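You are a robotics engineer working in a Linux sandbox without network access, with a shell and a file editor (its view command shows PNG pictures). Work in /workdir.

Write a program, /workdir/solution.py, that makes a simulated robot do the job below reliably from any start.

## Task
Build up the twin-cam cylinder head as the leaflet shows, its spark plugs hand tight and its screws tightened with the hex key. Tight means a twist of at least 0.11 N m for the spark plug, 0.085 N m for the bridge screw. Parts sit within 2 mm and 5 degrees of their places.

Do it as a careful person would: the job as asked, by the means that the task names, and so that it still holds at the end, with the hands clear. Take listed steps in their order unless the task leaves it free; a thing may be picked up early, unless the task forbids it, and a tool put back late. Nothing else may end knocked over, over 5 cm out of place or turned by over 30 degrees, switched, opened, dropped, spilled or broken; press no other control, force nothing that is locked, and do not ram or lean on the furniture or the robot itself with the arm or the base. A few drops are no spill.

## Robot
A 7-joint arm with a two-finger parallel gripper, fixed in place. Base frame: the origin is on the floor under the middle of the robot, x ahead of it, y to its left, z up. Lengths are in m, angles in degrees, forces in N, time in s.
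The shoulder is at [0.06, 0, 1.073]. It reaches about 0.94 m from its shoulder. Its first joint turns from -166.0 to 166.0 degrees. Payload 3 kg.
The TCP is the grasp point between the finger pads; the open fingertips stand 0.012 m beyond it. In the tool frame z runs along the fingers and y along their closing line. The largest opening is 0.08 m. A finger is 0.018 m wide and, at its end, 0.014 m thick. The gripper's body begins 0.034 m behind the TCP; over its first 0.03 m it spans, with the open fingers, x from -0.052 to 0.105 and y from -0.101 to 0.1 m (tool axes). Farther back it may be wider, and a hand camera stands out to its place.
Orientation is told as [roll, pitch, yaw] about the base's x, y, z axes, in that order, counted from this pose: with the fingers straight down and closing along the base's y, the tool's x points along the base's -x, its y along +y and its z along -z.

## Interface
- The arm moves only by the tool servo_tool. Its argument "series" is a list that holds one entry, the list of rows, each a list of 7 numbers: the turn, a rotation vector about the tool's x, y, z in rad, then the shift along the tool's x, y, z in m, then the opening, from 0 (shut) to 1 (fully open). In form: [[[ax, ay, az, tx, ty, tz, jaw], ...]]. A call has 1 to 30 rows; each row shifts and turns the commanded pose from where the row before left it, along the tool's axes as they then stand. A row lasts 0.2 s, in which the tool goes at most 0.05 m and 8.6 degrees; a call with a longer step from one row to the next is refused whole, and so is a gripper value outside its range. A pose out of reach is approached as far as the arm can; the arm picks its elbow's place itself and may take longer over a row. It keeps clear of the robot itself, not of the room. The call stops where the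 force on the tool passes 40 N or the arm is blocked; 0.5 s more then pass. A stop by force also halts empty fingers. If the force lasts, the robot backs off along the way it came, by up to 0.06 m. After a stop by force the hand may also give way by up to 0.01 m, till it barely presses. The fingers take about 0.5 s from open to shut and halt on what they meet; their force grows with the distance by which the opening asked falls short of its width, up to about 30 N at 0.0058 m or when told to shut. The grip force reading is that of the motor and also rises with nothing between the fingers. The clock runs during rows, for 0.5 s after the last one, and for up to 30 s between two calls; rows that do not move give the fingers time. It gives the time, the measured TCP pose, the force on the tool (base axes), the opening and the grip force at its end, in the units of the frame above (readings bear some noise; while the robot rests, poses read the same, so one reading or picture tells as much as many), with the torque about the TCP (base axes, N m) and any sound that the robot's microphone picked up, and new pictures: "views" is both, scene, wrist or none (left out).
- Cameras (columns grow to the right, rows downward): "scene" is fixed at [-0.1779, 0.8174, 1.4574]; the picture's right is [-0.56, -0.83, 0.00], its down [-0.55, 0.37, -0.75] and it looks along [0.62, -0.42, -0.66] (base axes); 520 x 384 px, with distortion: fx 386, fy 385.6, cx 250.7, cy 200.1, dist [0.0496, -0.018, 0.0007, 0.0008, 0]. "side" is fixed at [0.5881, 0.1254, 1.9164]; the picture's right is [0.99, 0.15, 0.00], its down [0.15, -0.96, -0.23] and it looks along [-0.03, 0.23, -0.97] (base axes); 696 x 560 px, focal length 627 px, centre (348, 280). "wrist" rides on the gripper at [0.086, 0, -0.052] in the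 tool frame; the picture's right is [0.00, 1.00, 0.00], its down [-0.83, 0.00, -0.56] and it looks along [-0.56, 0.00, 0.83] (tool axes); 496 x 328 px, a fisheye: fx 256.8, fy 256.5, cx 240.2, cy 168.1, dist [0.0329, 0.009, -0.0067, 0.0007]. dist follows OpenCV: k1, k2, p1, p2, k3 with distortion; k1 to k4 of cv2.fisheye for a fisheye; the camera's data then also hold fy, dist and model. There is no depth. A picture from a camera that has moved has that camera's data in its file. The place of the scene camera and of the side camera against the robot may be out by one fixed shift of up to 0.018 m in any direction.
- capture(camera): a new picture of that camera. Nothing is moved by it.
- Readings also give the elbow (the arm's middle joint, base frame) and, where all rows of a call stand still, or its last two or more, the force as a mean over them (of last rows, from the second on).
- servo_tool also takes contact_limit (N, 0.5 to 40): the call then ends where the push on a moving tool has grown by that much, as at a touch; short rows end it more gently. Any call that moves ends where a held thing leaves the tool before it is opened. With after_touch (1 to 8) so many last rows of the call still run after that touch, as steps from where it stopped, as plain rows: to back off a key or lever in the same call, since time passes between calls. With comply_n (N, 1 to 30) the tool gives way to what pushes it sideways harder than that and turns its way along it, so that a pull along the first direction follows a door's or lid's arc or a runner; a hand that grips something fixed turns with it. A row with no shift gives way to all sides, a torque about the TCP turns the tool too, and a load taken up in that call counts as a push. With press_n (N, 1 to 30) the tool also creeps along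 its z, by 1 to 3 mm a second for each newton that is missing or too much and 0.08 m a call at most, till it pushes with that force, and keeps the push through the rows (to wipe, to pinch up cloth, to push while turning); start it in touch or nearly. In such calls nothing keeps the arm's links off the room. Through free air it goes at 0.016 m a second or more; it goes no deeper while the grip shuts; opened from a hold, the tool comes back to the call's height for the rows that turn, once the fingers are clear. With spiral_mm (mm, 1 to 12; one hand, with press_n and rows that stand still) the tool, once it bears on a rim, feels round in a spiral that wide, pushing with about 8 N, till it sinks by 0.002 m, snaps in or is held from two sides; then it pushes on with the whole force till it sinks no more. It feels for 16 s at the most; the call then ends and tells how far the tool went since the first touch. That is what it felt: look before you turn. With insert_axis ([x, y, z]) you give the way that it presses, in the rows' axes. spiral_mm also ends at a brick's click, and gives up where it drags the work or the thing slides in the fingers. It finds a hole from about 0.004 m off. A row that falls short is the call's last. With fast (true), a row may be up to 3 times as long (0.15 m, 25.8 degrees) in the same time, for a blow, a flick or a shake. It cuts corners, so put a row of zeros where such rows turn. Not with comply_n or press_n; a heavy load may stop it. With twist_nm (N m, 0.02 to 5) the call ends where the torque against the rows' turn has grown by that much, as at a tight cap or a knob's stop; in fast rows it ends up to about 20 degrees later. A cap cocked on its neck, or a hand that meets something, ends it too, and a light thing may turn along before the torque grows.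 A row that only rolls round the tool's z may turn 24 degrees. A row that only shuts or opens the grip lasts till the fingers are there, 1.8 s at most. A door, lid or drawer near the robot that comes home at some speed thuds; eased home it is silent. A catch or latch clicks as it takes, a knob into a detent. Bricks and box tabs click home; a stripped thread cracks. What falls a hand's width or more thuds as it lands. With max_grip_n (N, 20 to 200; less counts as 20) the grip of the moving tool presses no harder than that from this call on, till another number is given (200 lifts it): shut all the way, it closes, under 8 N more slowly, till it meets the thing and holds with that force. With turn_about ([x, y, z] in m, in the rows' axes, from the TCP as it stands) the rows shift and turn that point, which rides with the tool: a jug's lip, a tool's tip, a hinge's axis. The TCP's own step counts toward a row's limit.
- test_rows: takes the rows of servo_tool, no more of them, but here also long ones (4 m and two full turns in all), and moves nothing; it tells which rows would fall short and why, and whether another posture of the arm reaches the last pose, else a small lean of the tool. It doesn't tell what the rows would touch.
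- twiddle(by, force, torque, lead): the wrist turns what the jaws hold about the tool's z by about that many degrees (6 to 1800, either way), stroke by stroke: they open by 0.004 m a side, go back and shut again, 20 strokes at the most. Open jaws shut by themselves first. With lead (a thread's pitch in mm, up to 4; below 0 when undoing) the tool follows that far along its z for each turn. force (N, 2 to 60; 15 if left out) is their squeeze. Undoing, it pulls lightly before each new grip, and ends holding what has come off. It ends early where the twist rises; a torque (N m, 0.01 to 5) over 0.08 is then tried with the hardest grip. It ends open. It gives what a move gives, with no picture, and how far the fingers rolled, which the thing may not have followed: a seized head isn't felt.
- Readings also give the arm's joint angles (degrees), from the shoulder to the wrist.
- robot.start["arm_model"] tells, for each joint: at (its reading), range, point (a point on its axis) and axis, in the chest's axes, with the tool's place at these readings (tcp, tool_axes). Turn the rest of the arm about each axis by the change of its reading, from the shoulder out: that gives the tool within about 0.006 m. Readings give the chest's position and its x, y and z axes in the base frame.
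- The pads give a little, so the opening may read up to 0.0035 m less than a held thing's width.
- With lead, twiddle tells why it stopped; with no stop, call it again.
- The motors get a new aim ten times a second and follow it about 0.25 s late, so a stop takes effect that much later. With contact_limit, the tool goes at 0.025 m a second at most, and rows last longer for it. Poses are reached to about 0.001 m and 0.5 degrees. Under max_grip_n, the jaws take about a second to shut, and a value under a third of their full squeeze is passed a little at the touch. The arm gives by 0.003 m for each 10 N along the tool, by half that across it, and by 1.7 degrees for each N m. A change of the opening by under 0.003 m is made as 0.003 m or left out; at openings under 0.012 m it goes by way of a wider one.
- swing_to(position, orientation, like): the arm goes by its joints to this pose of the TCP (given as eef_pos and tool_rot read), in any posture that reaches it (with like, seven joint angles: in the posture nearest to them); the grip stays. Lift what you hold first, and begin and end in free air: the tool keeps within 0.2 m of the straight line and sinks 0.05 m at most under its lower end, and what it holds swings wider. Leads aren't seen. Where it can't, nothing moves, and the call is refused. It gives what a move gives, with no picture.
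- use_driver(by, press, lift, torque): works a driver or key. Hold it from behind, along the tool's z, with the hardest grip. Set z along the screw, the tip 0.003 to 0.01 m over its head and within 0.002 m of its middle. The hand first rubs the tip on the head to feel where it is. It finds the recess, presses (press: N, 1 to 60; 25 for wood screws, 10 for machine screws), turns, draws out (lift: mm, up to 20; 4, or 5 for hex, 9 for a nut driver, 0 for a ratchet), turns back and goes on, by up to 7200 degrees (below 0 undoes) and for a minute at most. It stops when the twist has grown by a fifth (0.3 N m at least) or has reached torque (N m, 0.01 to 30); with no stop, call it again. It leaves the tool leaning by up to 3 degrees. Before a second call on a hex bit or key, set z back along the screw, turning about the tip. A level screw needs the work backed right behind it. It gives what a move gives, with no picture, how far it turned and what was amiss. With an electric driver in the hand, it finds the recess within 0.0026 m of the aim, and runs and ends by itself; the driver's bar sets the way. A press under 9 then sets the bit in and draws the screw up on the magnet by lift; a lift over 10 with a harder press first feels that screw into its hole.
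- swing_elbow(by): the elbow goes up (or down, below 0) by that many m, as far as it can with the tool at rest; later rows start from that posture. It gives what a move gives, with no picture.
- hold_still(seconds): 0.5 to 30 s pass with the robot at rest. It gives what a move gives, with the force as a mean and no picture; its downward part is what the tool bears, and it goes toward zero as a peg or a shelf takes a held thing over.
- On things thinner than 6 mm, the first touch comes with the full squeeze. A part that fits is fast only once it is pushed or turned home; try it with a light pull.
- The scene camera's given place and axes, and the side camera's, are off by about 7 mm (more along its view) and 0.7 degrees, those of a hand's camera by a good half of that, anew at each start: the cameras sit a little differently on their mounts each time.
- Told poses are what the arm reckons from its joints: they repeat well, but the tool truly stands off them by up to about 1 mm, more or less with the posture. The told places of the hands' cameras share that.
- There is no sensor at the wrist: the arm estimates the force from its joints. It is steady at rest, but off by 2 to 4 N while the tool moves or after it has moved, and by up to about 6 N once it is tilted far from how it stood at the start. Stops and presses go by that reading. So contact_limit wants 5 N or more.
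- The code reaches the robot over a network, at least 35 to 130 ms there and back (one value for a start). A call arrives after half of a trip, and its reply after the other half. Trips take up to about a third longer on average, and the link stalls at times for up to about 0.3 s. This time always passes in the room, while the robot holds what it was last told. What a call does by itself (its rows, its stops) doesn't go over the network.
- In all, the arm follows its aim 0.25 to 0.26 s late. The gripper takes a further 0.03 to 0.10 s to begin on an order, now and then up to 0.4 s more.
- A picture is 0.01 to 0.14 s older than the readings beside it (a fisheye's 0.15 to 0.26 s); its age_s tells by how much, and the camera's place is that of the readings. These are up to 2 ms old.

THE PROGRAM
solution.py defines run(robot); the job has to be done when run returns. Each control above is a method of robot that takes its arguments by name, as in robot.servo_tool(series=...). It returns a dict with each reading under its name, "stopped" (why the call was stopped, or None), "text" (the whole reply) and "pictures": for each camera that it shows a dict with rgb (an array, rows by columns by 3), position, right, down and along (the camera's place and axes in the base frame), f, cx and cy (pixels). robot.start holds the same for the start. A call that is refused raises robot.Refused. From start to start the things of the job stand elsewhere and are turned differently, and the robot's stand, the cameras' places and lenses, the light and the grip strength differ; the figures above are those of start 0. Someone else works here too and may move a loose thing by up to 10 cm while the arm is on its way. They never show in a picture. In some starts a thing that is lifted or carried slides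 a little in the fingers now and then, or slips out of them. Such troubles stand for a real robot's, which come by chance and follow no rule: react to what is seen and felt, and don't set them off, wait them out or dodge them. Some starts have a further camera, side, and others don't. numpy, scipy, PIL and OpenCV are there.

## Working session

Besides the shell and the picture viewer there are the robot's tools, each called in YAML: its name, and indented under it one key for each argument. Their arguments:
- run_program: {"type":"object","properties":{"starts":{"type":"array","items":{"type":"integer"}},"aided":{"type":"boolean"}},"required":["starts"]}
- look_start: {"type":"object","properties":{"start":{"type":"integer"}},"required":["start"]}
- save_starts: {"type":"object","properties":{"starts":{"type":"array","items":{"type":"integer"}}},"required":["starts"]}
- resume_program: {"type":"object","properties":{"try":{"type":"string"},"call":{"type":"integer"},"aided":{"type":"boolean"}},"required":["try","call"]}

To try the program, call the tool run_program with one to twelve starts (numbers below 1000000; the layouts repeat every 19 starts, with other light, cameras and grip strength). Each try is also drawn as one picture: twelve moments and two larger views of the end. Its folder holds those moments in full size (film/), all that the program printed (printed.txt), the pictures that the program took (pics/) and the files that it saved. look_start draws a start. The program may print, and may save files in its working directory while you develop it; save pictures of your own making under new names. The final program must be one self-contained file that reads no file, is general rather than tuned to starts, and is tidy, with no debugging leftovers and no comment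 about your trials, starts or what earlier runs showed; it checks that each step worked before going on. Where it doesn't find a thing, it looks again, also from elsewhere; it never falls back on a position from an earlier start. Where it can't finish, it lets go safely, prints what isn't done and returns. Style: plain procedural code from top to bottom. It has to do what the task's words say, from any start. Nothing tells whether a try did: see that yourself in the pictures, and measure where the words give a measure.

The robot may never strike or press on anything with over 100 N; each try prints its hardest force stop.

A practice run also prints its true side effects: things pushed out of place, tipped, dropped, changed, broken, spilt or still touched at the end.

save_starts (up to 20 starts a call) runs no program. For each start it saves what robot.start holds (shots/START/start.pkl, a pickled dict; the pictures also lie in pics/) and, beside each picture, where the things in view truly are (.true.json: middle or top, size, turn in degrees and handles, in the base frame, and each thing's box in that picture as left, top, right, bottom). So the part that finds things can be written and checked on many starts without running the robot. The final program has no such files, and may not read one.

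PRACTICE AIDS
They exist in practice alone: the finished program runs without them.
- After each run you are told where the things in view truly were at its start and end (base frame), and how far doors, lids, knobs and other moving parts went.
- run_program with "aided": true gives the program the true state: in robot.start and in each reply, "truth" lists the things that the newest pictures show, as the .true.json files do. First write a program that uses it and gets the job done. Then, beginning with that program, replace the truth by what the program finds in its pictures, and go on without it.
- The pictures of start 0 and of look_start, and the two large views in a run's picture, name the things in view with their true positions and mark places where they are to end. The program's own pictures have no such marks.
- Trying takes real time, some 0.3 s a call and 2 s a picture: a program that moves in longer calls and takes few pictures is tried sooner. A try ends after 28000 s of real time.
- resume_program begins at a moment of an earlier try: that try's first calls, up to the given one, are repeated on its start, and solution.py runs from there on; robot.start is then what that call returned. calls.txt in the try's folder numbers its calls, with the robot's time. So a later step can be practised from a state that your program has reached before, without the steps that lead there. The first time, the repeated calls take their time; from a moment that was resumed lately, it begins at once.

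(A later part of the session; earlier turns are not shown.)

```bash
cd /workdir; cat src/80_job*; cat dev/r.py dev/mk.py dev/ed.py dev/debug.py
```

```text
# ---------------------------------------------------------------- the job

# In the leaflet's order: the kind, its seat in the head's frame, the height over the seat at which it is let go of,
# and how deep it has gone in by then.
PARTS = ([('plug', (x, 0, -0.012), 0.006, 0.006) for x in (-PLUG_X, PLUG_X)]
         + [('large tappet', (x, CAM_Y, -0.0146), 0.004, 0.0106) for x in BORE_X]
         + [('small tappet', (x, -CAM_Y, -0.0146), 0.004, 0.0106) for x in BORE_X]
         + [('inlet cam', (0, CAM_Y, WALL), 0, 0.011), ('exhaust cam', (0, -CAM_Y, WALL), 0, 0.011)]
         + [('bridge', (x, 0, WALL), 0, 0.0085) for x in (-WALL_X, WALL_X)]
         + [('screw', (x, y, 0.0207), 0.009, 0.0108) for x in (-WALL_X, WALL_X) for y in (-SCREW_Y, SCREW_Y)])
TEETH = {'inlet cam': 2.0, 'exhaust cam': 1.3}       # a camshaft's roll at which a gap of its sprocket is on top
DRIVEN = 0.0067         # how far the key's tip goes below the top of a loose screw as it drives that home


def recover():
    """After a mishap: look for what has been dropped, or put down what is held so that it is taken anew."""
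    arm['failed'].append(arm['aim'])
    thing = arm['load']
    if has_slipped():
        pose = arm['pose'] @ arm['held']
        thing['pose'], arm['load'] = shift(0, 0, room['bench'] - middle_of(thing['kind'], pose)[2]) @ pose, None
        set_jaws(arm['grip']['opening'])
        find_again(thing)
    elif thing and thing['kind'] != 'key':
        put_aside()


def persist(step, *arguments):
    """Take a step, anew after each mishap. Pictures that show nothing to go by raise a ValueError or an IndexError."""
    for tries in range(6):
        try:
            if tries:
                recover()
            return step(*arguments)
        except (Trouble, ValueError, IndexError) as trouble:
            print('Trying again:', trouble)
    raise Lost('a step failed again and again')


def is_seated(thing, seat, views):
    """Whether a thing's pose, as these pictures gave it, is that of its seat.

    Of a screw only the head shows, and a camshaft may be rolled.
    """
    kind, points = thing['kind'], corners_of(thing['kind'])
    if kind == 'screw' or kind in CAMS:
        points = [0.028 * Z] if kind == 'screw' else [-0.1 * X, 0.1 * X]
    elif angle(seat[:3, 2], thing['pose'][:3, 2]) > 5.5:
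        return False
    return all(seeming_shift(view, points, upright(kind, seat), thing['pose']) < 0.002 for view in views)


def sits(thing, seat):
    """Whether a picture shows a thing in its seat."""
    thing['pose'], cam = upright(thing['kind'], seat), look()
    return refit([cam], thing, 0.001, 1) > 0.4 and is_seated(thing, seat, [cam])


def second_look(thing, seat):
    """The same from several sides. If the thing is not in its seat, this finds where it is."""
    cams, tries = pictures_of(middle_of(thing['kind'], seat), 0.2, 3), []
    for height in (0, 0.005, 0.01):
        thing['pose'] = upright(thing['kind'], shift(0, 0, height) @ seat)
        refit(cams, thing, 0.003, 5, (9, 6, 4))
        if thing['kind'] in CAMS:
            fit_roll(cams, thing, range(-60, 61, 15))
        tries.append((refit(cams, thing, 0.001, 2), thing['pose']))
    share, thing['pose'] = max(tries, key=lambda item: item[0])
    if share < 0.4 and not thing['fitted']:
        find_again(thing)
    return share >= 0.4 and is_seated(thing, seat, cams)


def press_home(thing, seat):
    """Press a thing down with the shut fingertips. Tells how far over its seat it stands; below zero if not felt."""
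    thing['pose'] = seat
    costs, tools = grip_costs(thing['kind'], seat, (PRESS,), surroundings(thing))
    tool = arm['aim'] = tools[costs.argmin()]
    travel(shift(0, 0, 0.04) @ tool)
    set_jaws(0)
    move(shift(0, 0, 0.02) @ tool)
    high = lower(shift(0, 0, -0.003) @ tool, 8) - 0.003
    if high > 0.0015:
        push_down(22)
        high = arm['pose'][2, 3] - tool[2, 3]
    rise(0.04)
    return high


def tighten_plug(plug, seat):
    """Screw a plug in with the fingers; tells whether it has come tight at its seat's height."""
    top = posture(apply(seat, 0.064 * Z), 45)
    travel(shift(0, 0, 0.04) @ top)
    set_jaws(0.04)
    lower(top)
    for _ in range(6):
        stopped = call('twiddle', by=1800, force=15, torque=0.2, lead=1.25)['stopped']
        if stopped:
            break
    set_jaws(0.04)
    rise(0.05)
    return bool(stopped) and (sits(plug, seat) or second_look(plug, seat))


def place(kind, seat, drop, depth):
    """Put a part of this kind into its seat, unless one that has been lost has fallen in by itself."""
    thing = dict(kind=kind, pose=seat, fitted=True)
    if kind in missing() and second_look(thing, seat) and (kind not in TAPPETS or press_home(thing, seat) > -0.0015):
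        things.append(thing)
        thing['fitted'] = False
    else:
        tool = fetch(kind, shift(0, 0, drop) @ seat)
        thing = arm['load']
        insert(tool, depth)
    return thing


def gauge_roll(thing, seat):
    """How far a camshaft is rolled: roughly known by its lobes, and finely by the twenty teeth of its sprocket."""
    roll = heading((inverse(seat) @ thing['pose'])[1:3, 1])
    cam = pictures_of(apply(seat, -0.112 * X), 0.14, 1, seat[:3, :3] @ (1, 0, -0.6))[0]
    rims = circle(0.0243, 120) + grid(0.0015, 0.0015, 0.0003).reshape(-1, 1, 3)[..., :2]
    pixels = project(cam, apply(seat, np.insert(rims, 0, -0.112, axis=2)))
    light = hues(sample(cam['rgb'], pixels))[2]
    ripple = np.clip(light - gaussian_filter1d(light, 3, mode='wrap'), -0.15, 0.15) * sample(cam['clear'], pixels)
    wave = max(ripple @ np.exp(2j * np.pi * np.arange(120) / 6), key=abs)
    if abs(wave) > 3:
        roll += wrap(np.angle(wave, deg=True) + 20 * (TEETH[thing['kind']] - roll)) / 20
    thing['pose'] = seat @ turn(X, roll)
    return roll


def roll_back(thing, seat):
    """Turn a camshaft that lies in its bearings till its lobes stand as they should."""
    plan, pose = best_pick([thing], grip_costs(thing['kind'], seat, (FIT,), surroundings(thing))[0]), thing['pose']
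    if np.isfinite(plan['cost']) and approach(thing, plan['tool'], GRIPS[thing['kind']][plan['number']]['opening']):
        grasp(thing, plan['number'])
        send(rows_along([shift(0, 0, 0.001) @ seat @ inverse(pose) @ arm['pose']]) + still())
        let_go()


def confirm(thing, seat):
    """Whether a part that has just been put in sits as it should."""
    if thing['kind'] in RODS:
        return sits(thing, seat) or second_look(thing, seat)
    if thing['kind'] not in CAMS:
        high = press_home(thing, seat)
        if high < -0.0015:
            find_again(thing)
            return False
        return high < 0.0015 or second_look(thing, seat)
    for _ in range(4):
        if not second_look(thing, seat):
            break
        if abs(gauge_roll(thing, seat)) < 3:
            return True
        roll_back(thing, seat)
    return False


def install(kind, seat, drop, depth):
    """Fit a part of this kind, anew if it does not come to sit as it should."""
    # A plug rests on its thread at first; the other parts drop into their seats.
    rest, fall = (shift(0, 0, drop) @ seat, 0) if kind == 'plug' else (seat, drop)
    for _ in range(4):
        thing = persist(place, kind, rest, fall, depth)
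        if persist(confirm, thing, rest):
            break
    else:
        raise Lost('the %s does not come to sit in its place' % kind)
    if kind == 'plug':
        thing['tight'] = any(persist(tighten_plug, thing, seat) for _ in range(2))
    forget(thing)
    things.append(dict(thing, pose=seat, fitted=True))
    arm.update(failed=[], blocked=[])


def hold_key(screw):
    """Get the key into the hand so that it sits straight there."""
    for _ in range(3):
        fetch('key', room['head'] @ shift(0, -SCREW_Y, 0.18))
        gauge_key(posture(apply(screw['pose'], 0.168 * Z), 90))
        off, askew = apart(arm['held'], inverse(arm['grip']['pose']))
        if off < 0.007 and askew < 3.5:
            return
        put_aside()
    raise Trouble('the key does not sit straight in the fingers')


def tighten_screw(screw, spin):
    """Drive a screw home with the key; tells whether it has come tight, with the tip where it belongs."""
    hold_key(screw)
    top, tip = apply(screw['pose'], 0.0306 * Z), apply(arm['held'], TIP)
    tools = [posture(top + 0.0065 * Z, spin, lean) @ shift(-tip) for lean in np.arange(0, 5, 0.25)]
    stretches = np.linalg.norm(chain(solve_joints(tools)[0])[2][:, 5] - SHOULDER, axis=1)
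    tool = arm['aim'] = tools[np.argmin(np.maximum(stretches, STRETCH))]       # it leans no more than reach calls for
    travel(shift(0, 0, 0.01) @ tool)
    settle(tool)
    for _ in range(8):
        stopped = call('use_driver', by=3600, press=10, lift=5, torque=0.25)['stopped']
        if stopped or has_slipped():
            break
        if angle(arm['pose'][:3, 2], tool[:3, 2]) > 1.5:
            pivot = apply(arm['pose'], tip)
            send(rows_along([shift(pivot) @ swing(arm['pose'][:3, 2], tool[:3, 2]) @ shift(-pivot) @ arm['pose']]))
    end = arm['pose']       # on its way out the key is rocked about its shaft, so that it does not stick
    send(rows_along([end @ turn(Z, -0.5 - 2 * (n % 2)) @ shift(0, 0, -0.0012 * n) for n in range(1, 16)]))
    check_grip()
    miss = apply(end, tip) - (top - DRIVEN * Z)
    return 'twist' in (stopped or '') and np.linalg.norm(miss[:2]) < 0.0045 and -0.005 < miss[2] < 0.003


def key_is_home():
    return any(key is not arm['load']
               and np.linalg.norm(key['pose'][:3, 3] - apply(stand['pose'], HOSTS['stand'][0][0])) < 0.008
               and abs(key['pose'][:3, 0] @ turn(Z, room['key yaw'])[:3, 0]) > 0.9
               for key in of_kind('key') for stand in of_kind('stand'))


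def return_key():
    if not key_is_home():
        stand = loose('stand')[0]['pose']
        stow(fetch('key', shift(apply(stand, HOSTS['stand'][0][0])) @ turn(Z, room['key yaw']), (FIT, CARRY)))


def prepare():
    persist(find_head)
    persist(take_stock, FIRST_ROWS)
    if missing():
        persist(take_stock, SECOND_ROWS)
    room['key yaw'] = heading(loose('key')[0]['pose'][:3, 0])
    room['spread'] = apply(inverse(room['head']), [middle_of(thing['kind'], thing['pose']) for thing in things])[:, :2]


def fitted(kind):
    return [thing for thing in of_kind(kind) if thing['fitted']]


def build():
    for kind, spot, drop, depth in PARTS:
        seat = room['head'] @ shift(spot)
        if not any(apart(thing['pose'], seat)[0] < 0.005 for thing in fitted(kind)):
            install(kind, seat, drop, depth)
    for spin in 2 * (135, 60, 170, 100, 25):        # where the key misses a recess, it comes back turned another way
        for screw in fitted('screw'):
            screw['tight'] = screw.get('tight') or persist(tighten_screw, screw, spin)


def check_camshafts():
    """The later work may have rolled a camshaft in its bearings."""
    for kind, spot, _, _ in PARTS:
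        if kind in CAMS and not all(persist(confirm, thing, room['head'] @ shift(spot)) for thing in fitted(kind)):
            print('Not done: the %s is not known to lie as it should' % kind)


def wind_up():
    """Put down whatever is still in the hand, and take the hand clear."""
    if arm['load'] and not has_slipped():
        put_aside()
    if 'head' in room:
        travel(posture(apply(room['head'], (0, -0.1, 0.25)), 0))


def report():
    for kind in dict.fromkeys(part[0] for part in PARTS):
        short = STOCK[kind][0] - len(fitted(kind))
        slack = sum(not thing.get('tight') for thing in fitted(kind)) if kind in RODS else 0
        if short or slack:
            print('Not done: %s, %d not fitted and %d not known to be tight' % (kind, short, slack))
    if 'key yaw' not in room or not key_is_home():
        print('Not done: the key is not known to be back in its stand')


def attempt(step, *arguments):
    """Whether a step could be carried through."""
    try:
        step(*arguments)
        return True
    except Exception as reason:
        print('Stopped:', reason)
        return False


def run(robot):
    start_up(robot)
    if attempt(prepare):
        attempt(build)
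        attempt(persist, return_key)
        attempt(check_camshafts)
    if not attempt(persist, wind_up) and arm['load']:
        attempt(lower, shift(0, 0, room['bench'] - arm['pose'][2, 3]) @ arm['pose'])
        attempt(let_go)
    report()
CP = LOAD('/tmp/cp209.pkl')
_ps = plan_stroke
_n = [0]
def plan_stroke(*a):
    _n[0] += 1
    if _n[0] > 8: raise Lost('enough')
    return _ps(*a)
def build():
    arm['chest'] = np.array(arm['robot'].start['chest position'])
    th = loose('screw')[0]
    to_go, ends = grip_costs('screw', room['head'] @ shift(PARTS[-1][1]) @ shift(0, 0, 0.009), (FIT,), surroundings(None))
    via, stops = by_stopovers(th, to_go)
    rake('screw', np.minimum(via, to_go) - to_go.min())
return_key = check_camshafts = wind_up = lambda: None
import sys, glob, pickle, base64, zlib, re
src = ''.join(open(f).read() for f in sorted(glob.glob('/workdir/src/[0-9]*.py')))
if len(sys.argv) > 1:
    src += '\n' + open('/workdir/dev/debug.py').read()
    for f in sys.argv[1:]:
        e = open(f).read()
        e = re.sub(r'LOAD\((.*?)\)', lambda m: 'unpack(%r)' % base64.b64encode(zlib.compress(open(m.group(1).strip('\'"'), 'rb').read())).decode(), e)
        src += '\n' + e
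compile(src, 'solution.py', 'exec')
open('/workdir/solution.py', 'w').write(src.rstrip('\n') + '\n')
print(src.count('\n'), 'lines')
def sub(f,a,b,n=1):
    import glob
    f=glob.glob('/workdir/src/'+f+'*')[0]
    s=open(f).read(); assert s.count(a)>=1,(f,a)
    assert n==0 or s.count(a)==1,('many',f,a)
    open(f,'w').write(s.replace(a,b))
def cut(f,a,b,new=''):
    """replace from a up to (not including) b; b None = end"""
    import glob
    f=glob.glob('/workdir/src/'+f+'*')[0]
    s=open(f).read(); i=s.index(a); j=len(s) if b is None else s.index(b,i+1)
    open(f,'w').write(s[:i]+new+s[j:])
# ---- dev only
import pickle, base64, zlib, time, traceback
np.set_printoptions(suppress=True, linewidth=200)
_S = dict(calls=0, t=0, depth=0, truth=[], cp=0)
_log = open('log.txt', 'a')
_all = open('all.txt', 'a')
_print = print
def log(*a):
    _print('%4d %5.0f' % (_S['calls'], _S['t']), '  ' * _S['depth'], *a, file=_log, flush=True)
def print(*a):
    _print(_S['calls'], *a); log('PRINT', *a)
def save(name, obj):
    pickle.dump(obj, open(name + '.pkl', 'wb'))
def mm(v):
    return np.round(np.array(v) * 1000, 1)
def unpack(s):
    return pickle.loads(zlib.decompress(base64.b64decode(s)))
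def bare():
    memo = {id(t): {k: v for k, v in t.items() if k != 'mapped'} for t in things}
    a = {k: v for k, v in arm.items() if k != 'robot'}
    if a.get('load'): a['load'] = memo.get(id(a['load']))
    return a, dict(room), list(memo.values())
def checkpoint():
    save('cp_%d' % _S['calls'], bare() + (_S['calls'],)); log('CHECKPOINT')
def restore(robot, cp):
    arm.update(cp[0], robot=robot); room.update(cp[1]); things[:] = cp[2]; _S['calls'] = cp[3]
    take_readings(robot.start); arm.setdefault('blocked', [])
def tail(r):
    return ' | '.join(l for l in r['text'].split('\n') if not l.startswith(('chest', 'elbow', 'joint angles', 'tool_rot', 'eef', 'wrist_f', 't:', 'truth', 'torque', 'mean force', 'gripper', 'joints allow', 'opening', 'hardest press', 'stops so far'))).replace('the force on the tool', 'force')[:200]
_call = call
def call(name, **k):
    _S['calls'] += 1
    try: r = _call(name, **k)
    except Trouble as e:
        log('REFUSED', name, e); raise
    _S['t'] = r.get('t', _S['t'])
    if 'truth' in r and r.get('pictures'): _S['truth'] = r['truth']
    _print(_S['calls'], name, '%.1f' % _S['t'], show(arm['pose']), 'rot', np.round(r.get('tool_rot', 0), 1), 'F', arm['force'], 'T', r.get('torque'), 'open %.1f' % (arm['opening'] * 1000), 'g', r.get('gripper_force'), 'J', arm['joints'].round().astype(int), {a: b for a, b in k.items() if a != 'series'}, len(k['series'][0]) if 'series' in k else '', tail(r), file=_all, flush=True)
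    if r.get('stopped') or name != 'servo_tool' or 'press_n' in k: log('*', name, show(arm['pose']), 'F', arm['force'], tail(r))
    return r
def show(v):
    if isinstance(v, np.ndarray) and v.shape == (4, 4) and 'head' in room:
        h = inverse(room['head']) @ v
        return '<%.1f %.1f %.1f|%.2f %.2f %.2f>' % (*(h[:3, 3] * 1000), *h[:3, 2])
    if isinstance(v, dict) and 'kind' in v: return v['kind'] + show(v['pose'])
    if isinstance(v, dict) and 'use' in v: return 'grip(use %d w %.0f)' % (v['use'], v['width'] * 1000)
    if isinstance(v, dict) and 'rgb' in v: return 'cam%s' % v.get('n')
    if isinstance(v, dict): return '{' + ' '.join('%s=%s' % (k, show(x)) for k, x in v.items()) + '}'
    if isinstance(v, (list, tuple)): return '[' + ' '.join(show(x) for x in v[:4]) + ']'
    if isinstance(v, (float, np.floating)): return '%.4g' % v
    if isinstance(v, np.ndarray): return str(v.round(3)) if v.size < 4 else '..'
    return str(v)
_look = look
def look(*a):
    cam = _look(*a); cam['n'] = _S['calls']
    save('c%04d' % _S['calls'], (dict(cam, rgb=None, clear=None), bare(), _S['truth']))
    return cam
_NAME = {'plug': 'spark plug', 'inlet cam': 'inlet camshaft', 'exhaust cam': 'exhaust camshaft', 'bridge': 'bearing bridge', 'screw': 'bridge screw'}
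def versus(kind, pose):
    c = [t for t in _S['truth'] if t['name'] == _NAME.get(kind, kind) or kind == 'key' == t['name'][-3:]]
    if not c: return ''
    m = middle_of(kind, pose); t = min(c, key=lambda t: np.linalg.norm(m - t['centre']))
    return 'TRUE-me %s tilt %s me %.1f' % (mm(room['head'][:3, :3].T @ (t['centre'] - m)), t.get('tilt'), angle(pose[:3, 2], Z))
def traced(name, after=None):
    f = globals()[name]
    def g(*a, **k):
        if not after: log(name, *map(show, a))
        _S['depth'] += 1
        try: r = f(*a, **k)
        finally: _S['depth'] -= 1
        if after or r is not None: log(name, '->', show(r), after(*a) if after else '')
        return r
    globals()[name] = g
for _n in ('install fetch approach insert set_down stow put_aside find_again look_round take_stock drag rake press_home tighten_plug tighten_screw hold_key return_key recover wind_up').split():
    traced(_n)
traced('refit', lambda v, t, *a: show(t) + ' ' + show(v) + ' ' + versus(t['kind'], t['pose']))
traced('gauge', lambda c: show(c) + ' ' + versus(arm['load']['kind'], arm['pose'] @ arm['held']) + ' held-nominal ' + str(mm((arm['held'] - inverse(arm['grip']['pose']))[:3, 3])))
traced('lower', lambda g, *a: show(arm['pose']) + ' off ' + str(mm((arm['pose'] - g)[:3, 3])) + ' F ' + str(arm['force']))
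traced('grasp', lambda t, n: show(arm['grip']) + ' n%d open %.1f' % (n, arm['opening'] * 1000))
for _n in ('best_pick', 'plan_drag', 'plan_stroke', 'sits', 'second_look', 'find_head', 'measure_head', 'match_deck'): traced(_n, lambda *a: '')
traced('gauge_roll', lambda t, s: versus(t['kind'], t['pose']))
traced('roll_back')
traced('search', lambda *a: 'missing ' + str(missing()))
_forget = forget
def forget(t):
    log('forget', show(t)); _forget(t)
_add_thing = add_thing
def add_thing(cams, t):
    log('FOUND', show(t), versus(t['kind'], t['pose'])); _add_thing(cams, t)
_persist = persist
def persist(*a):
    if not arm['load'] or a[0].__name__ == 'g': checkpoint()
    return _persist(*a)
_run = run
CP = None
def run(robot):
    global start_up, prepare
    try:
        if CP:
            start_up = lambda robot: restore(robot, CP)
            if 'spread' in CP[1]: prepare = lambda: None
        _run(robot)
    except Exception:
        log(traceback.format_exc()); print(traceback.format_exc()[-400:])
    print('end t=%.0f cpu=%.0f' % (_S['t'], time.process_time()))
```

```bash
cd /workdir; cat src/60_plan*
```

```text
# ---------------------------------------------------------------- room for the hand

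MAP = np.array([0.8, 0.5])      # half the size of the height map, in the head's frame; a cell is 1 mm wide
PLAY = 0.0035                   # how far an open finger stands off the thing that it takes or leaves


def map_frame(slope):
    """Base frame to map. With a slope, the map is sheared: it shows the room for a hand that comes in aslant."""
    shear = np.eye(4)
    shear[:2, 2] = np.negative(slope)
    return shear @ shift(*MAP, DECK) @ inverse(room['head'])


def heights(thing, slope):
    """The cells of the height map that a thing covers, and its heights there over the bench."""
    key = thing['pose'].tobytes(), slope
    if key not in thing.setdefault('mapped', {}):
        pose = map_frame(slope) @ thing['pose']
        corners = apply(pose, corners_of(thing['kind']))[:, :2]
        low, high = (np.clip(ends * 1000, 0, 2000 * MAP).astype(int)
                     for ends in (corners.min(0), corners.max(0) + 0.002))
        cells = np.mgrid[low[0]:high[0], low[1]:high[1], 1000:1001].transpose(1, 2, 3, 0)[:, :, 0] / 1000
        top = 1 - cast(SHAPES[thing['kind']], apply(inverse(pose), cells), -inverse(pose)[:3, 2])[0]
        thing['mapped'][key] = np.s_[low[0]:high[0], low[1]:high[1]], top
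    return thing['mapped'][key]


def relief(margin, without=None, slope=(0, 0), kinds=tuple(SHAPES)):
    """The height map of all things of these kinds but one, each grown sideways by a margin."""
    level = np.zeros((2000 * MAP).astype(int), np.float32)
    for thing in things:
        if thing is not without and thing is not arm['load'] and thing['kind'] in kinds:
            cells, top = heights(thing, slope)
            level[cells] = np.maximum(level[cells], top)
    disc = cv2.getStructuringElement(cv2.MORPH_ELLIPSE, (int(2000 * margin) + 1,) * 2)
    return cv2.dilate(level, disc), map_frame(slope)


def headroom(terrain, poses, points):
    """For each pose, the least height of its points over a height map."""
    level, poses = terrain[0], np.float32(terrain[1] @ poses)
    at = poses[:, :3, :3] @ np.float32(points).swapaxes(-1, -2) + poses[:, :3, 3:]
    rows, columns = (np.clip(at[:, i] * 1000 + 0.5, 0, level.shape[i] - 1).astype(np.int32) for i in (0, 1))
    return (at[:, 2] - level[rows, columns]).min(1)


def skin(low, high, step):
    """Points on the faces of a box that is given in mm."""
    axes = [np.linspace(a, b, int(np.ceil((b - a) / step)) + 1) for a, b in zip(low, high)]
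    points = np.stack(np.meshgrid(*axes), -1).reshape(-1, 3)
    return points[((points == low) | (points == high)).any(1)] / 1000


FINGER = np.vstack([skin((-9, 0, -6), (9, 14.5, 12), 3.7), skin((-9, 6, -15), (9, 21, -9), 6),
                    skin((-9, 4, -34), (9, 26, -20), 7)])
BODY = np.array([((-20, -101, -68), (20, 101, -34)), ((-35, -101, -100), (35, 101, -75)),
                 ((-52, -22, -82), (-25, 22, -45)), ((30, -19, -100), (108, 19, -66)),
                 ((56, -19, -60), (103, 19, -58)), ((74, -19, -52), (96, 19, -49)),
                 ((-42, -101, -165), (42, 45, -103)), ((-20, 45, -130), (20, 101, -103)),
                 ((-45, -45, -260), (45, 45, -170))])
PALM = np.vstack([skin(*ends, step) for ends, step in zip(BODY, (10, 14, 10, 13, 10, 10, 19, 19, 23))])
BALL = np.array([(x, y, -np.sqrt(0.058 ** 2 - x * x - y * y))
                 for x, y, _ in grid(0.056, 0.056, 0.016).reshape(-1, 3) if np.hypot(x, y) < 0.058])


def fingers(opening):
    return np.vstack([(FINGER + opening / 2 * Y) * [1, side, 1] for side in (-1, 1)])


def arm_headroom(terrain, joints):
    """The same for the arm's wrist and forearm, whose shell bulges to one side."""
    _, axes, points = chain(joints)
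    balls = [points[:, 5] + back * (points[:, 3] - points[:, 5]) + aside * axes[:, 5] for back, aside in
             ((0, -0.005), (0, 0.04), (0, 0.075), (0.15, 0.07), (0.3, 0.07), (0.2, 0), (0.4, 0), (0.7, 0), (1, 0))]
    shell = np.concatenate([ball[:, None] + BALL for ball in balls], 1)
    return headroom(terrain, np.tile(np.eye(4), (len(joints), 1, 1)), shell)


def strain(joints):
    """Grows from zero as a posture comes near the ends of the joints' ranges."""
    low, high = np.array(arm['model']['range']).T
    low[3] = 18
    return (np.clip(1 - np.minimum(joints - low, high - joints) / 25, 0, 1) ** 2).sum(1)


def surroundings(thing, slope=(0, 0)):
    """Height maps without a thing, grown by several margins in mm."""
    return {margin: relief(margin / 1000, thing, slope) for margin in (1, 4, 8, 13)}


def times_among(tools, tried):
    """For each of these tool poses, how many of the tried ones are much the same."""
    return sum((np.linalg.norm(tools[:, :3, 3] - tool[:3, 3], axis=1) < 0.02)
               & (np.abs(tools - tool).max((1, 2)) < 0.3) for tool in tried)


def tool_costs(tools, openings, maps):
    """How awkward each of these tool poses is; infinity where the hand has no room or the arm does not reach."""
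    cost = (angle(tools[:, :3, 2], -Z) / 35) ** 2 + 4 * np.abs(tools[:, 2, 1])
    good = (tools[:, 2, 2] < -0.45) & (np.abs(tools[:, 2, 1]) < 0.72)
    for opening in np.unique(openings[good]):
        some = np.flatnonzero(good & (openings == opening))
        good[some] = headroom(maps[1], tools[some], fingers(opening)) > 0.0004
        some = some[good[some]]
        cost[some] += sum(weight * (headroom(maps[margin], tools[some], fingers(opening)) < 0)
                          for margin, weight in ((4, 1.5), (8, 0.5)))
    good[good] = headroom(maps[4], tools[good], PALM) > 0.002
    if good.any():
        joints, reached = solve_joints(tools[good])
        spare = arm_headroom(maps[8], joints)
        cost[good] += (4 * strain(joints) + np.clip(2 - headroom(maps[13], tools[good], PALM) / 0.004, 0, 2)
                       + np.clip(2 - spare / 0.025, 0, 2))
        good[good] = reached & (spare > 0.01)
    good &= times_among(tools, arm['blocked']) < 2
    return np.where(good, cost + 6 * times_among(tools, arm['failed']), np.inf)


# ---------------------------------------------------------------- ways to hold things
# A grip is the tool's pose in the thing's frame, the thing's width there, a cost, and what it is good for:
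# to fit the thing into its place, to carry it, to drag it between the fingers, or to press on it with shut fingers.

FIT, CARRY, DRAG, PRESS = ANY_USE = 0, 1, 2, 3


def grip(middle, closing, pointing, width, cost, use, within=np.eye(4)):
    """The pads' middle lies at a point given in mm. The hand may take it either way round."""
    axes = np.array([np.cross(closing, pointing), closing, pointing]).T
    pose = frame(axes, np.array(middle) / 1000) @ shift(0, 0, -0.003)
    return [dict(pose=within @ pose @ turn(Z, half), width=width / 1000, cost=cost, use=use,
                 opening=0.0 if use == PRESS else min(width / 1000 + 2 * PLAY, 0.08)) for half in (0, 180)]


def slanted(degrees, toward=X):
    """Down the z axis, leaning toward another axis."""
    return np.sin(np.radians(degrees)) * toward - np.cos(np.radians(degrees)) * Z


def corner(degrees):
    """How far a pad reaches beyond its middle, in mm, when the hand leans by this much."""
    return 9 * (abs(np.sin(np.radians(degrees))) + abs(np.cos(np.radians(degrees))))


SLANTS = 0, -15, 15, -30, 30, -43, 43


def stem_grips(at, width, depths, fits):
    """Grips across a plug or a screw; the pads reach past its axis by one of the depths."""
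    return [g for n, depth in enumerate(depths) for slant in (35, 45, 55, 70, 90, 110, 125, 135)
            for g in grip((depth - corner(slant), 0, at), Y, slanted(slant), width,
                          1.5 * n + (abs(slant - 45) / 20 if fits and slant < 60 else 0),
                          FIT if fits and slant < 60 and n < 2 else CARRY)]


def skew_grips(kind, at, skews, tips, asides=(0,), slants=SLANTS):
    """Grips at an angle to a lying plug or screw, which turns between the pads.

    They take it so far from its middle, the pads stand aside by so much, and the fingertips end at these heights (mm).
    """
    rest, grips = STOCK[kind][1][0], []
    axis = 1000 * apply(rest, (size_of(kind) / 2 + at / 1000) * Z)[2] * Z
    for skew, aside in product(skews, asides):
        within = inverse(rest) @ shift(at / 1000, 0, 0) @ turn(Z, skew)
        points = 1000 * apply(inverse(within), surface_of(kind))
        between = points[abs(points[:, 0] - aside) < 12, 1]
        cost = 3 + abs(np.sin(np.radians(2 * skew))) + abs(aside) / 4
        for (n, tip), slant in product(enumerate(tips), slants):
            middle = np.array([aside, (between.min() + between.max()) / 2, tip + corner(slant)])
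            if np.abs(apply(turn(Y, slant), middle - axis)[::2]).max() < 7.7:       # the axis lies between the pads
                grips += grip(middle, Y, slanted(slant), np.ceil(np.ptp(between)), cost + n, CARRY, within)
    return grips


def press_grips(points, within=np.eye(4)):
    """The shut fingertips on top of a thing, at one of these points in mm."""
    return [g for point in points for yaw in range(0, 180, 15) for slant in SLANTS
            for g in grip((0, 0, corner(slant)), Y, slanted(slant), 0, 3, PRESS,
                          within @ shift(np.array(point) / 1000) @ turn(Z, yaw) @ shift(offset(slant) / 1000, 0, 0))]


def offset(slant):
    """Where the pads' middle lies, in mm, from the lowest edge of fingertips that lean by this much."""
    return 9 * np.sign(slant) * (np.cos(np.radians(slant)) - abs(np.sin(np.radians(slant))))


def tappet_grips(width):
    return ([g for slant in (0, 10, 20, 30, 40)
             for g in grip((0, 0, 11.7 + corner(slant)), Y, slanted(slant), width, 0, FIT)]
            + [g for x, z, slant in ((0, 14, 15), (0, 14, 30), (0, 14, 45), (-7, 18, 47), (0, 9, 155), (0, 9, 180))
               for g in grip((x, 0, z), Y, slanted(slant), width, 1 - x / 3, CARRY)]
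            + [g for slant in range(45, 136, 15)
               for g in grip((-3, 0, 12 + (90 - slant) / 15), Y, slanted(slant), width, 2, CARRY)]
            + [g for slant in (0, 15) for roll in (-12, 12)
               for g in grip((0, 0, 0), Y, slanted(slant), width + 3, 3, CARRY, shift(0, 0, 0.02) @ turn(X, roll))]
            + [g for slant in (0, 15, 30, 45)
               for g in grip((offset(slant), 0, 24 + corner(slant)), Y, slanted(slant), 0, 3, PRESS)])


def cam_grips(balance):
    """Grips on a camshaft. The farther from its point of balance it is held, the sooner it tips in the fingers."""
    stations = [(-42, z, 0, 17.6, z / 2 + 1, FIT) for z in (-2, 0, 1.5)] + [(-6, -3.5, 0, 17.6, 0, FIT)]
    stations += [(1 if slant > 20 else -4, 0, slant, 17.6, 1 + abs(slant) / 15, FIT) for slant in (0, -15, 15, -30, 30)]
    stations += [(42, 0, 0, 17.6, 5, DRAG), (-88, 0, 0, 22, 5, DRAG), (-86, 0, -20, 22, 5, DRAG)]
    stations += [(90, 0, slant, 22, 5, DRAG) for slant in (20, 0, -20, -40)]
    across = [g for x, z, slant, width, cost, use in stations for roll in (*range(0, 360, 6), -9, -15)
              for g in grip((x, 0, z), Y, slanted(slant), width,
                            cost + 7 * (abs(x - balance) > 30 and use == FIT), use, turn(X, roll))]
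    return across + [g for roll in range(-180, 180, 10)
                     for g in grip((0, 0, 18.3), X, -Z, 61.4, 4, CARRY if abs(roll) < 45 else DRAG, turn(X, roll))]


def bridge_grips(side, use):
    return ([g for at in (0, -14, 14, -26, 26, -45, 45, -62, 62) for slant in SLANTS
             for g in grip((0, at, 3.5 + corner(slant)), X, slanted(slant, Y), 18, abs(at) / 12 + abs(slant) / 30,
                           use if abs(at) < 30 else DRAG, side)]
            + press_grips([(0, at, 18) for at in (0, -45, 45)], side))


def key_grips():
    """Grips across the handle; on its ends, to set a fallen key upright; and for moving the key as it lies."""
    flat, steep = inverse(STOCK['key'][1][1]), SLANTS + (-53, 53)
    return ([g for slant in steep
             for g in grip((0, 0, -3 if slant else 0), Y, slanted(slant), 16.5, 0, CARRY if slant else FIT)]
            + [g for slant in steep for g in grip((0, 0, 0), X, slanted(slant, Y), 73.5, 1, CARRY)]
            + [g for slant in (-55, -45, 45, 55)
               for g in grip((0, -5.7 * np.sign(slant), 0), X, slanted(slant, Y), 73.5, 3, CARRY)]
            + [g for x in (-22, 22) for slant in SLANTS
               for g in grip((x, 0, 1.5 + corner(slant)), Y, slanted(slant), 19.4, 3, CARRY, flat)]
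            + [g for slant in (0, -15, 15)
               for g in grip((0, 23, 1.5 + corner(slant)), X, slanted(slant, Y), 14, 3, CARRY, flat)]
            + [g for y in (45, 70, 90) for slant in SLANTS
               for g in grip((0, y, 1 + corner(slant)), X, slanted(slant, Y), 6, 4, DRAG, flat)]
            + press_grips([(x, 0, 16.4) for x in (0, -22, 22)], flat))


GRIPS = {
    'plug': stem_grips(50, 12, (8.5, 6, 4), True) + stem_grips(27, 21, (8,), False) + stem_grips(59, 12, (6,), False)
            + skew_grips('plug', 7, (-45, -30, -15, 15, 30, 45, 90), (1.5, 6))
            + press_grips([(-11, 0, 20), (12, 0, 16), (25, 0, 16)], inverse(STOCK['plug'][1][0])),
    'screw': stem_grips(27.7, 10, (3.9, 2.5), True) + stem_grips(12, 6, (2.7,), False)
             + skew_grips('screw', 0, range(-75, 91, 15), (0.8, 2.5))
             + skew_grips('screw', 12, (*range(-50, 51, 10), -80, 80, 90), (0.8,), (0, -4, 4, -7, 7),
                          SLANTS + (-36, 36)),
    'large tappet': tappet_grips(30),
    'small tappet': tappet_grips(26),
    'inlet cam': cam_grips(-44),
    'exhaust cam': cam_grips(-22),
    'bridge': [g for n, side in enumerate(SIDES) for g in bridge_grips(side, CARRY if n else FIT)],
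    'key': key_grips(),
}


def sound_grips(kind, grips):
    """Those grips in which the thing keeps clear of the hand's body, and the camera sees the tip of an upright key."""
    points, sound = surface_of(kind), []
    for grip in grips:
        near = 1000 * apply(inverse(grip['pose']), points)
        near = near[near[:, 2] < -30, None]
        if not ((near > BODY[:, 0] - 2) & (near < BODY[:, 1] + 2)).all(2).any():
            eye = apply(grip['pose'], (0.086, 0, -0.052))
            from_above = kind == 'key' and grip['pose'][2, 2] <= -0.5
            if not from_above or np.isinf(cast(SHAPES[kind][:1], eye, unit([0.8 * TIP - eye]))[0]):
                sound.append(grip)
    return sound


GRIPS = {kind: sound_grips(kind, grips) for kind, grips in GRIPS.items()}


def likenesses(kind, pose):
    """All poses in which a thing looks and fits just as in this one."""
    return np.array([pose @ turn(Z, a) for a in range(0, 360, 10 if kind in ROUND else 360 if kind in CAMS else 180)])


def levelled(kind, pose):
    """A screw whose head lies on the bench is taken as if it lay flat, even where its tip rests on something."""
    head = apply(pose, 0.0277 * Z)
    if kind != 'screw' or abs(pose[2, 2]) > 0.5 or head[2] > room['bench'] + 0.008:
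        return pose
    return shift(*head[:2], room['bench']) @ turn(Z, heading(pose[:3, 2])) @ shift(-0.0121, 0, 0) @ STOCK[kind][1][0]


def grip_costs(kind, pose, uses, maps, wanted=True):
    """For each grip on a thing in this pose, its cost and the tool's pose. Only wanted grips with these uses count."""
    poses, openings, costs, use = (np.array([g[key] for g in GRIPS[kind]])
                                   for key in ('pose', 'opening', 'cost', 'use'))
    tools = likenesses(kind, levelled(kind, pose))[:, None] @ poses
    tried = np.zeros(tools.shape[:2], bool) | (np.isin(use, uses) & wanted)
    table = np.full(tried.shape, np.inf)
    table[tried] = tool_costs(tools[tried], np.broadcast_to(openings, tried.shape)[tried], maps)
    return table.min(0) + costs, tools[table.argmin(0), np.arange(len(costs))]
```

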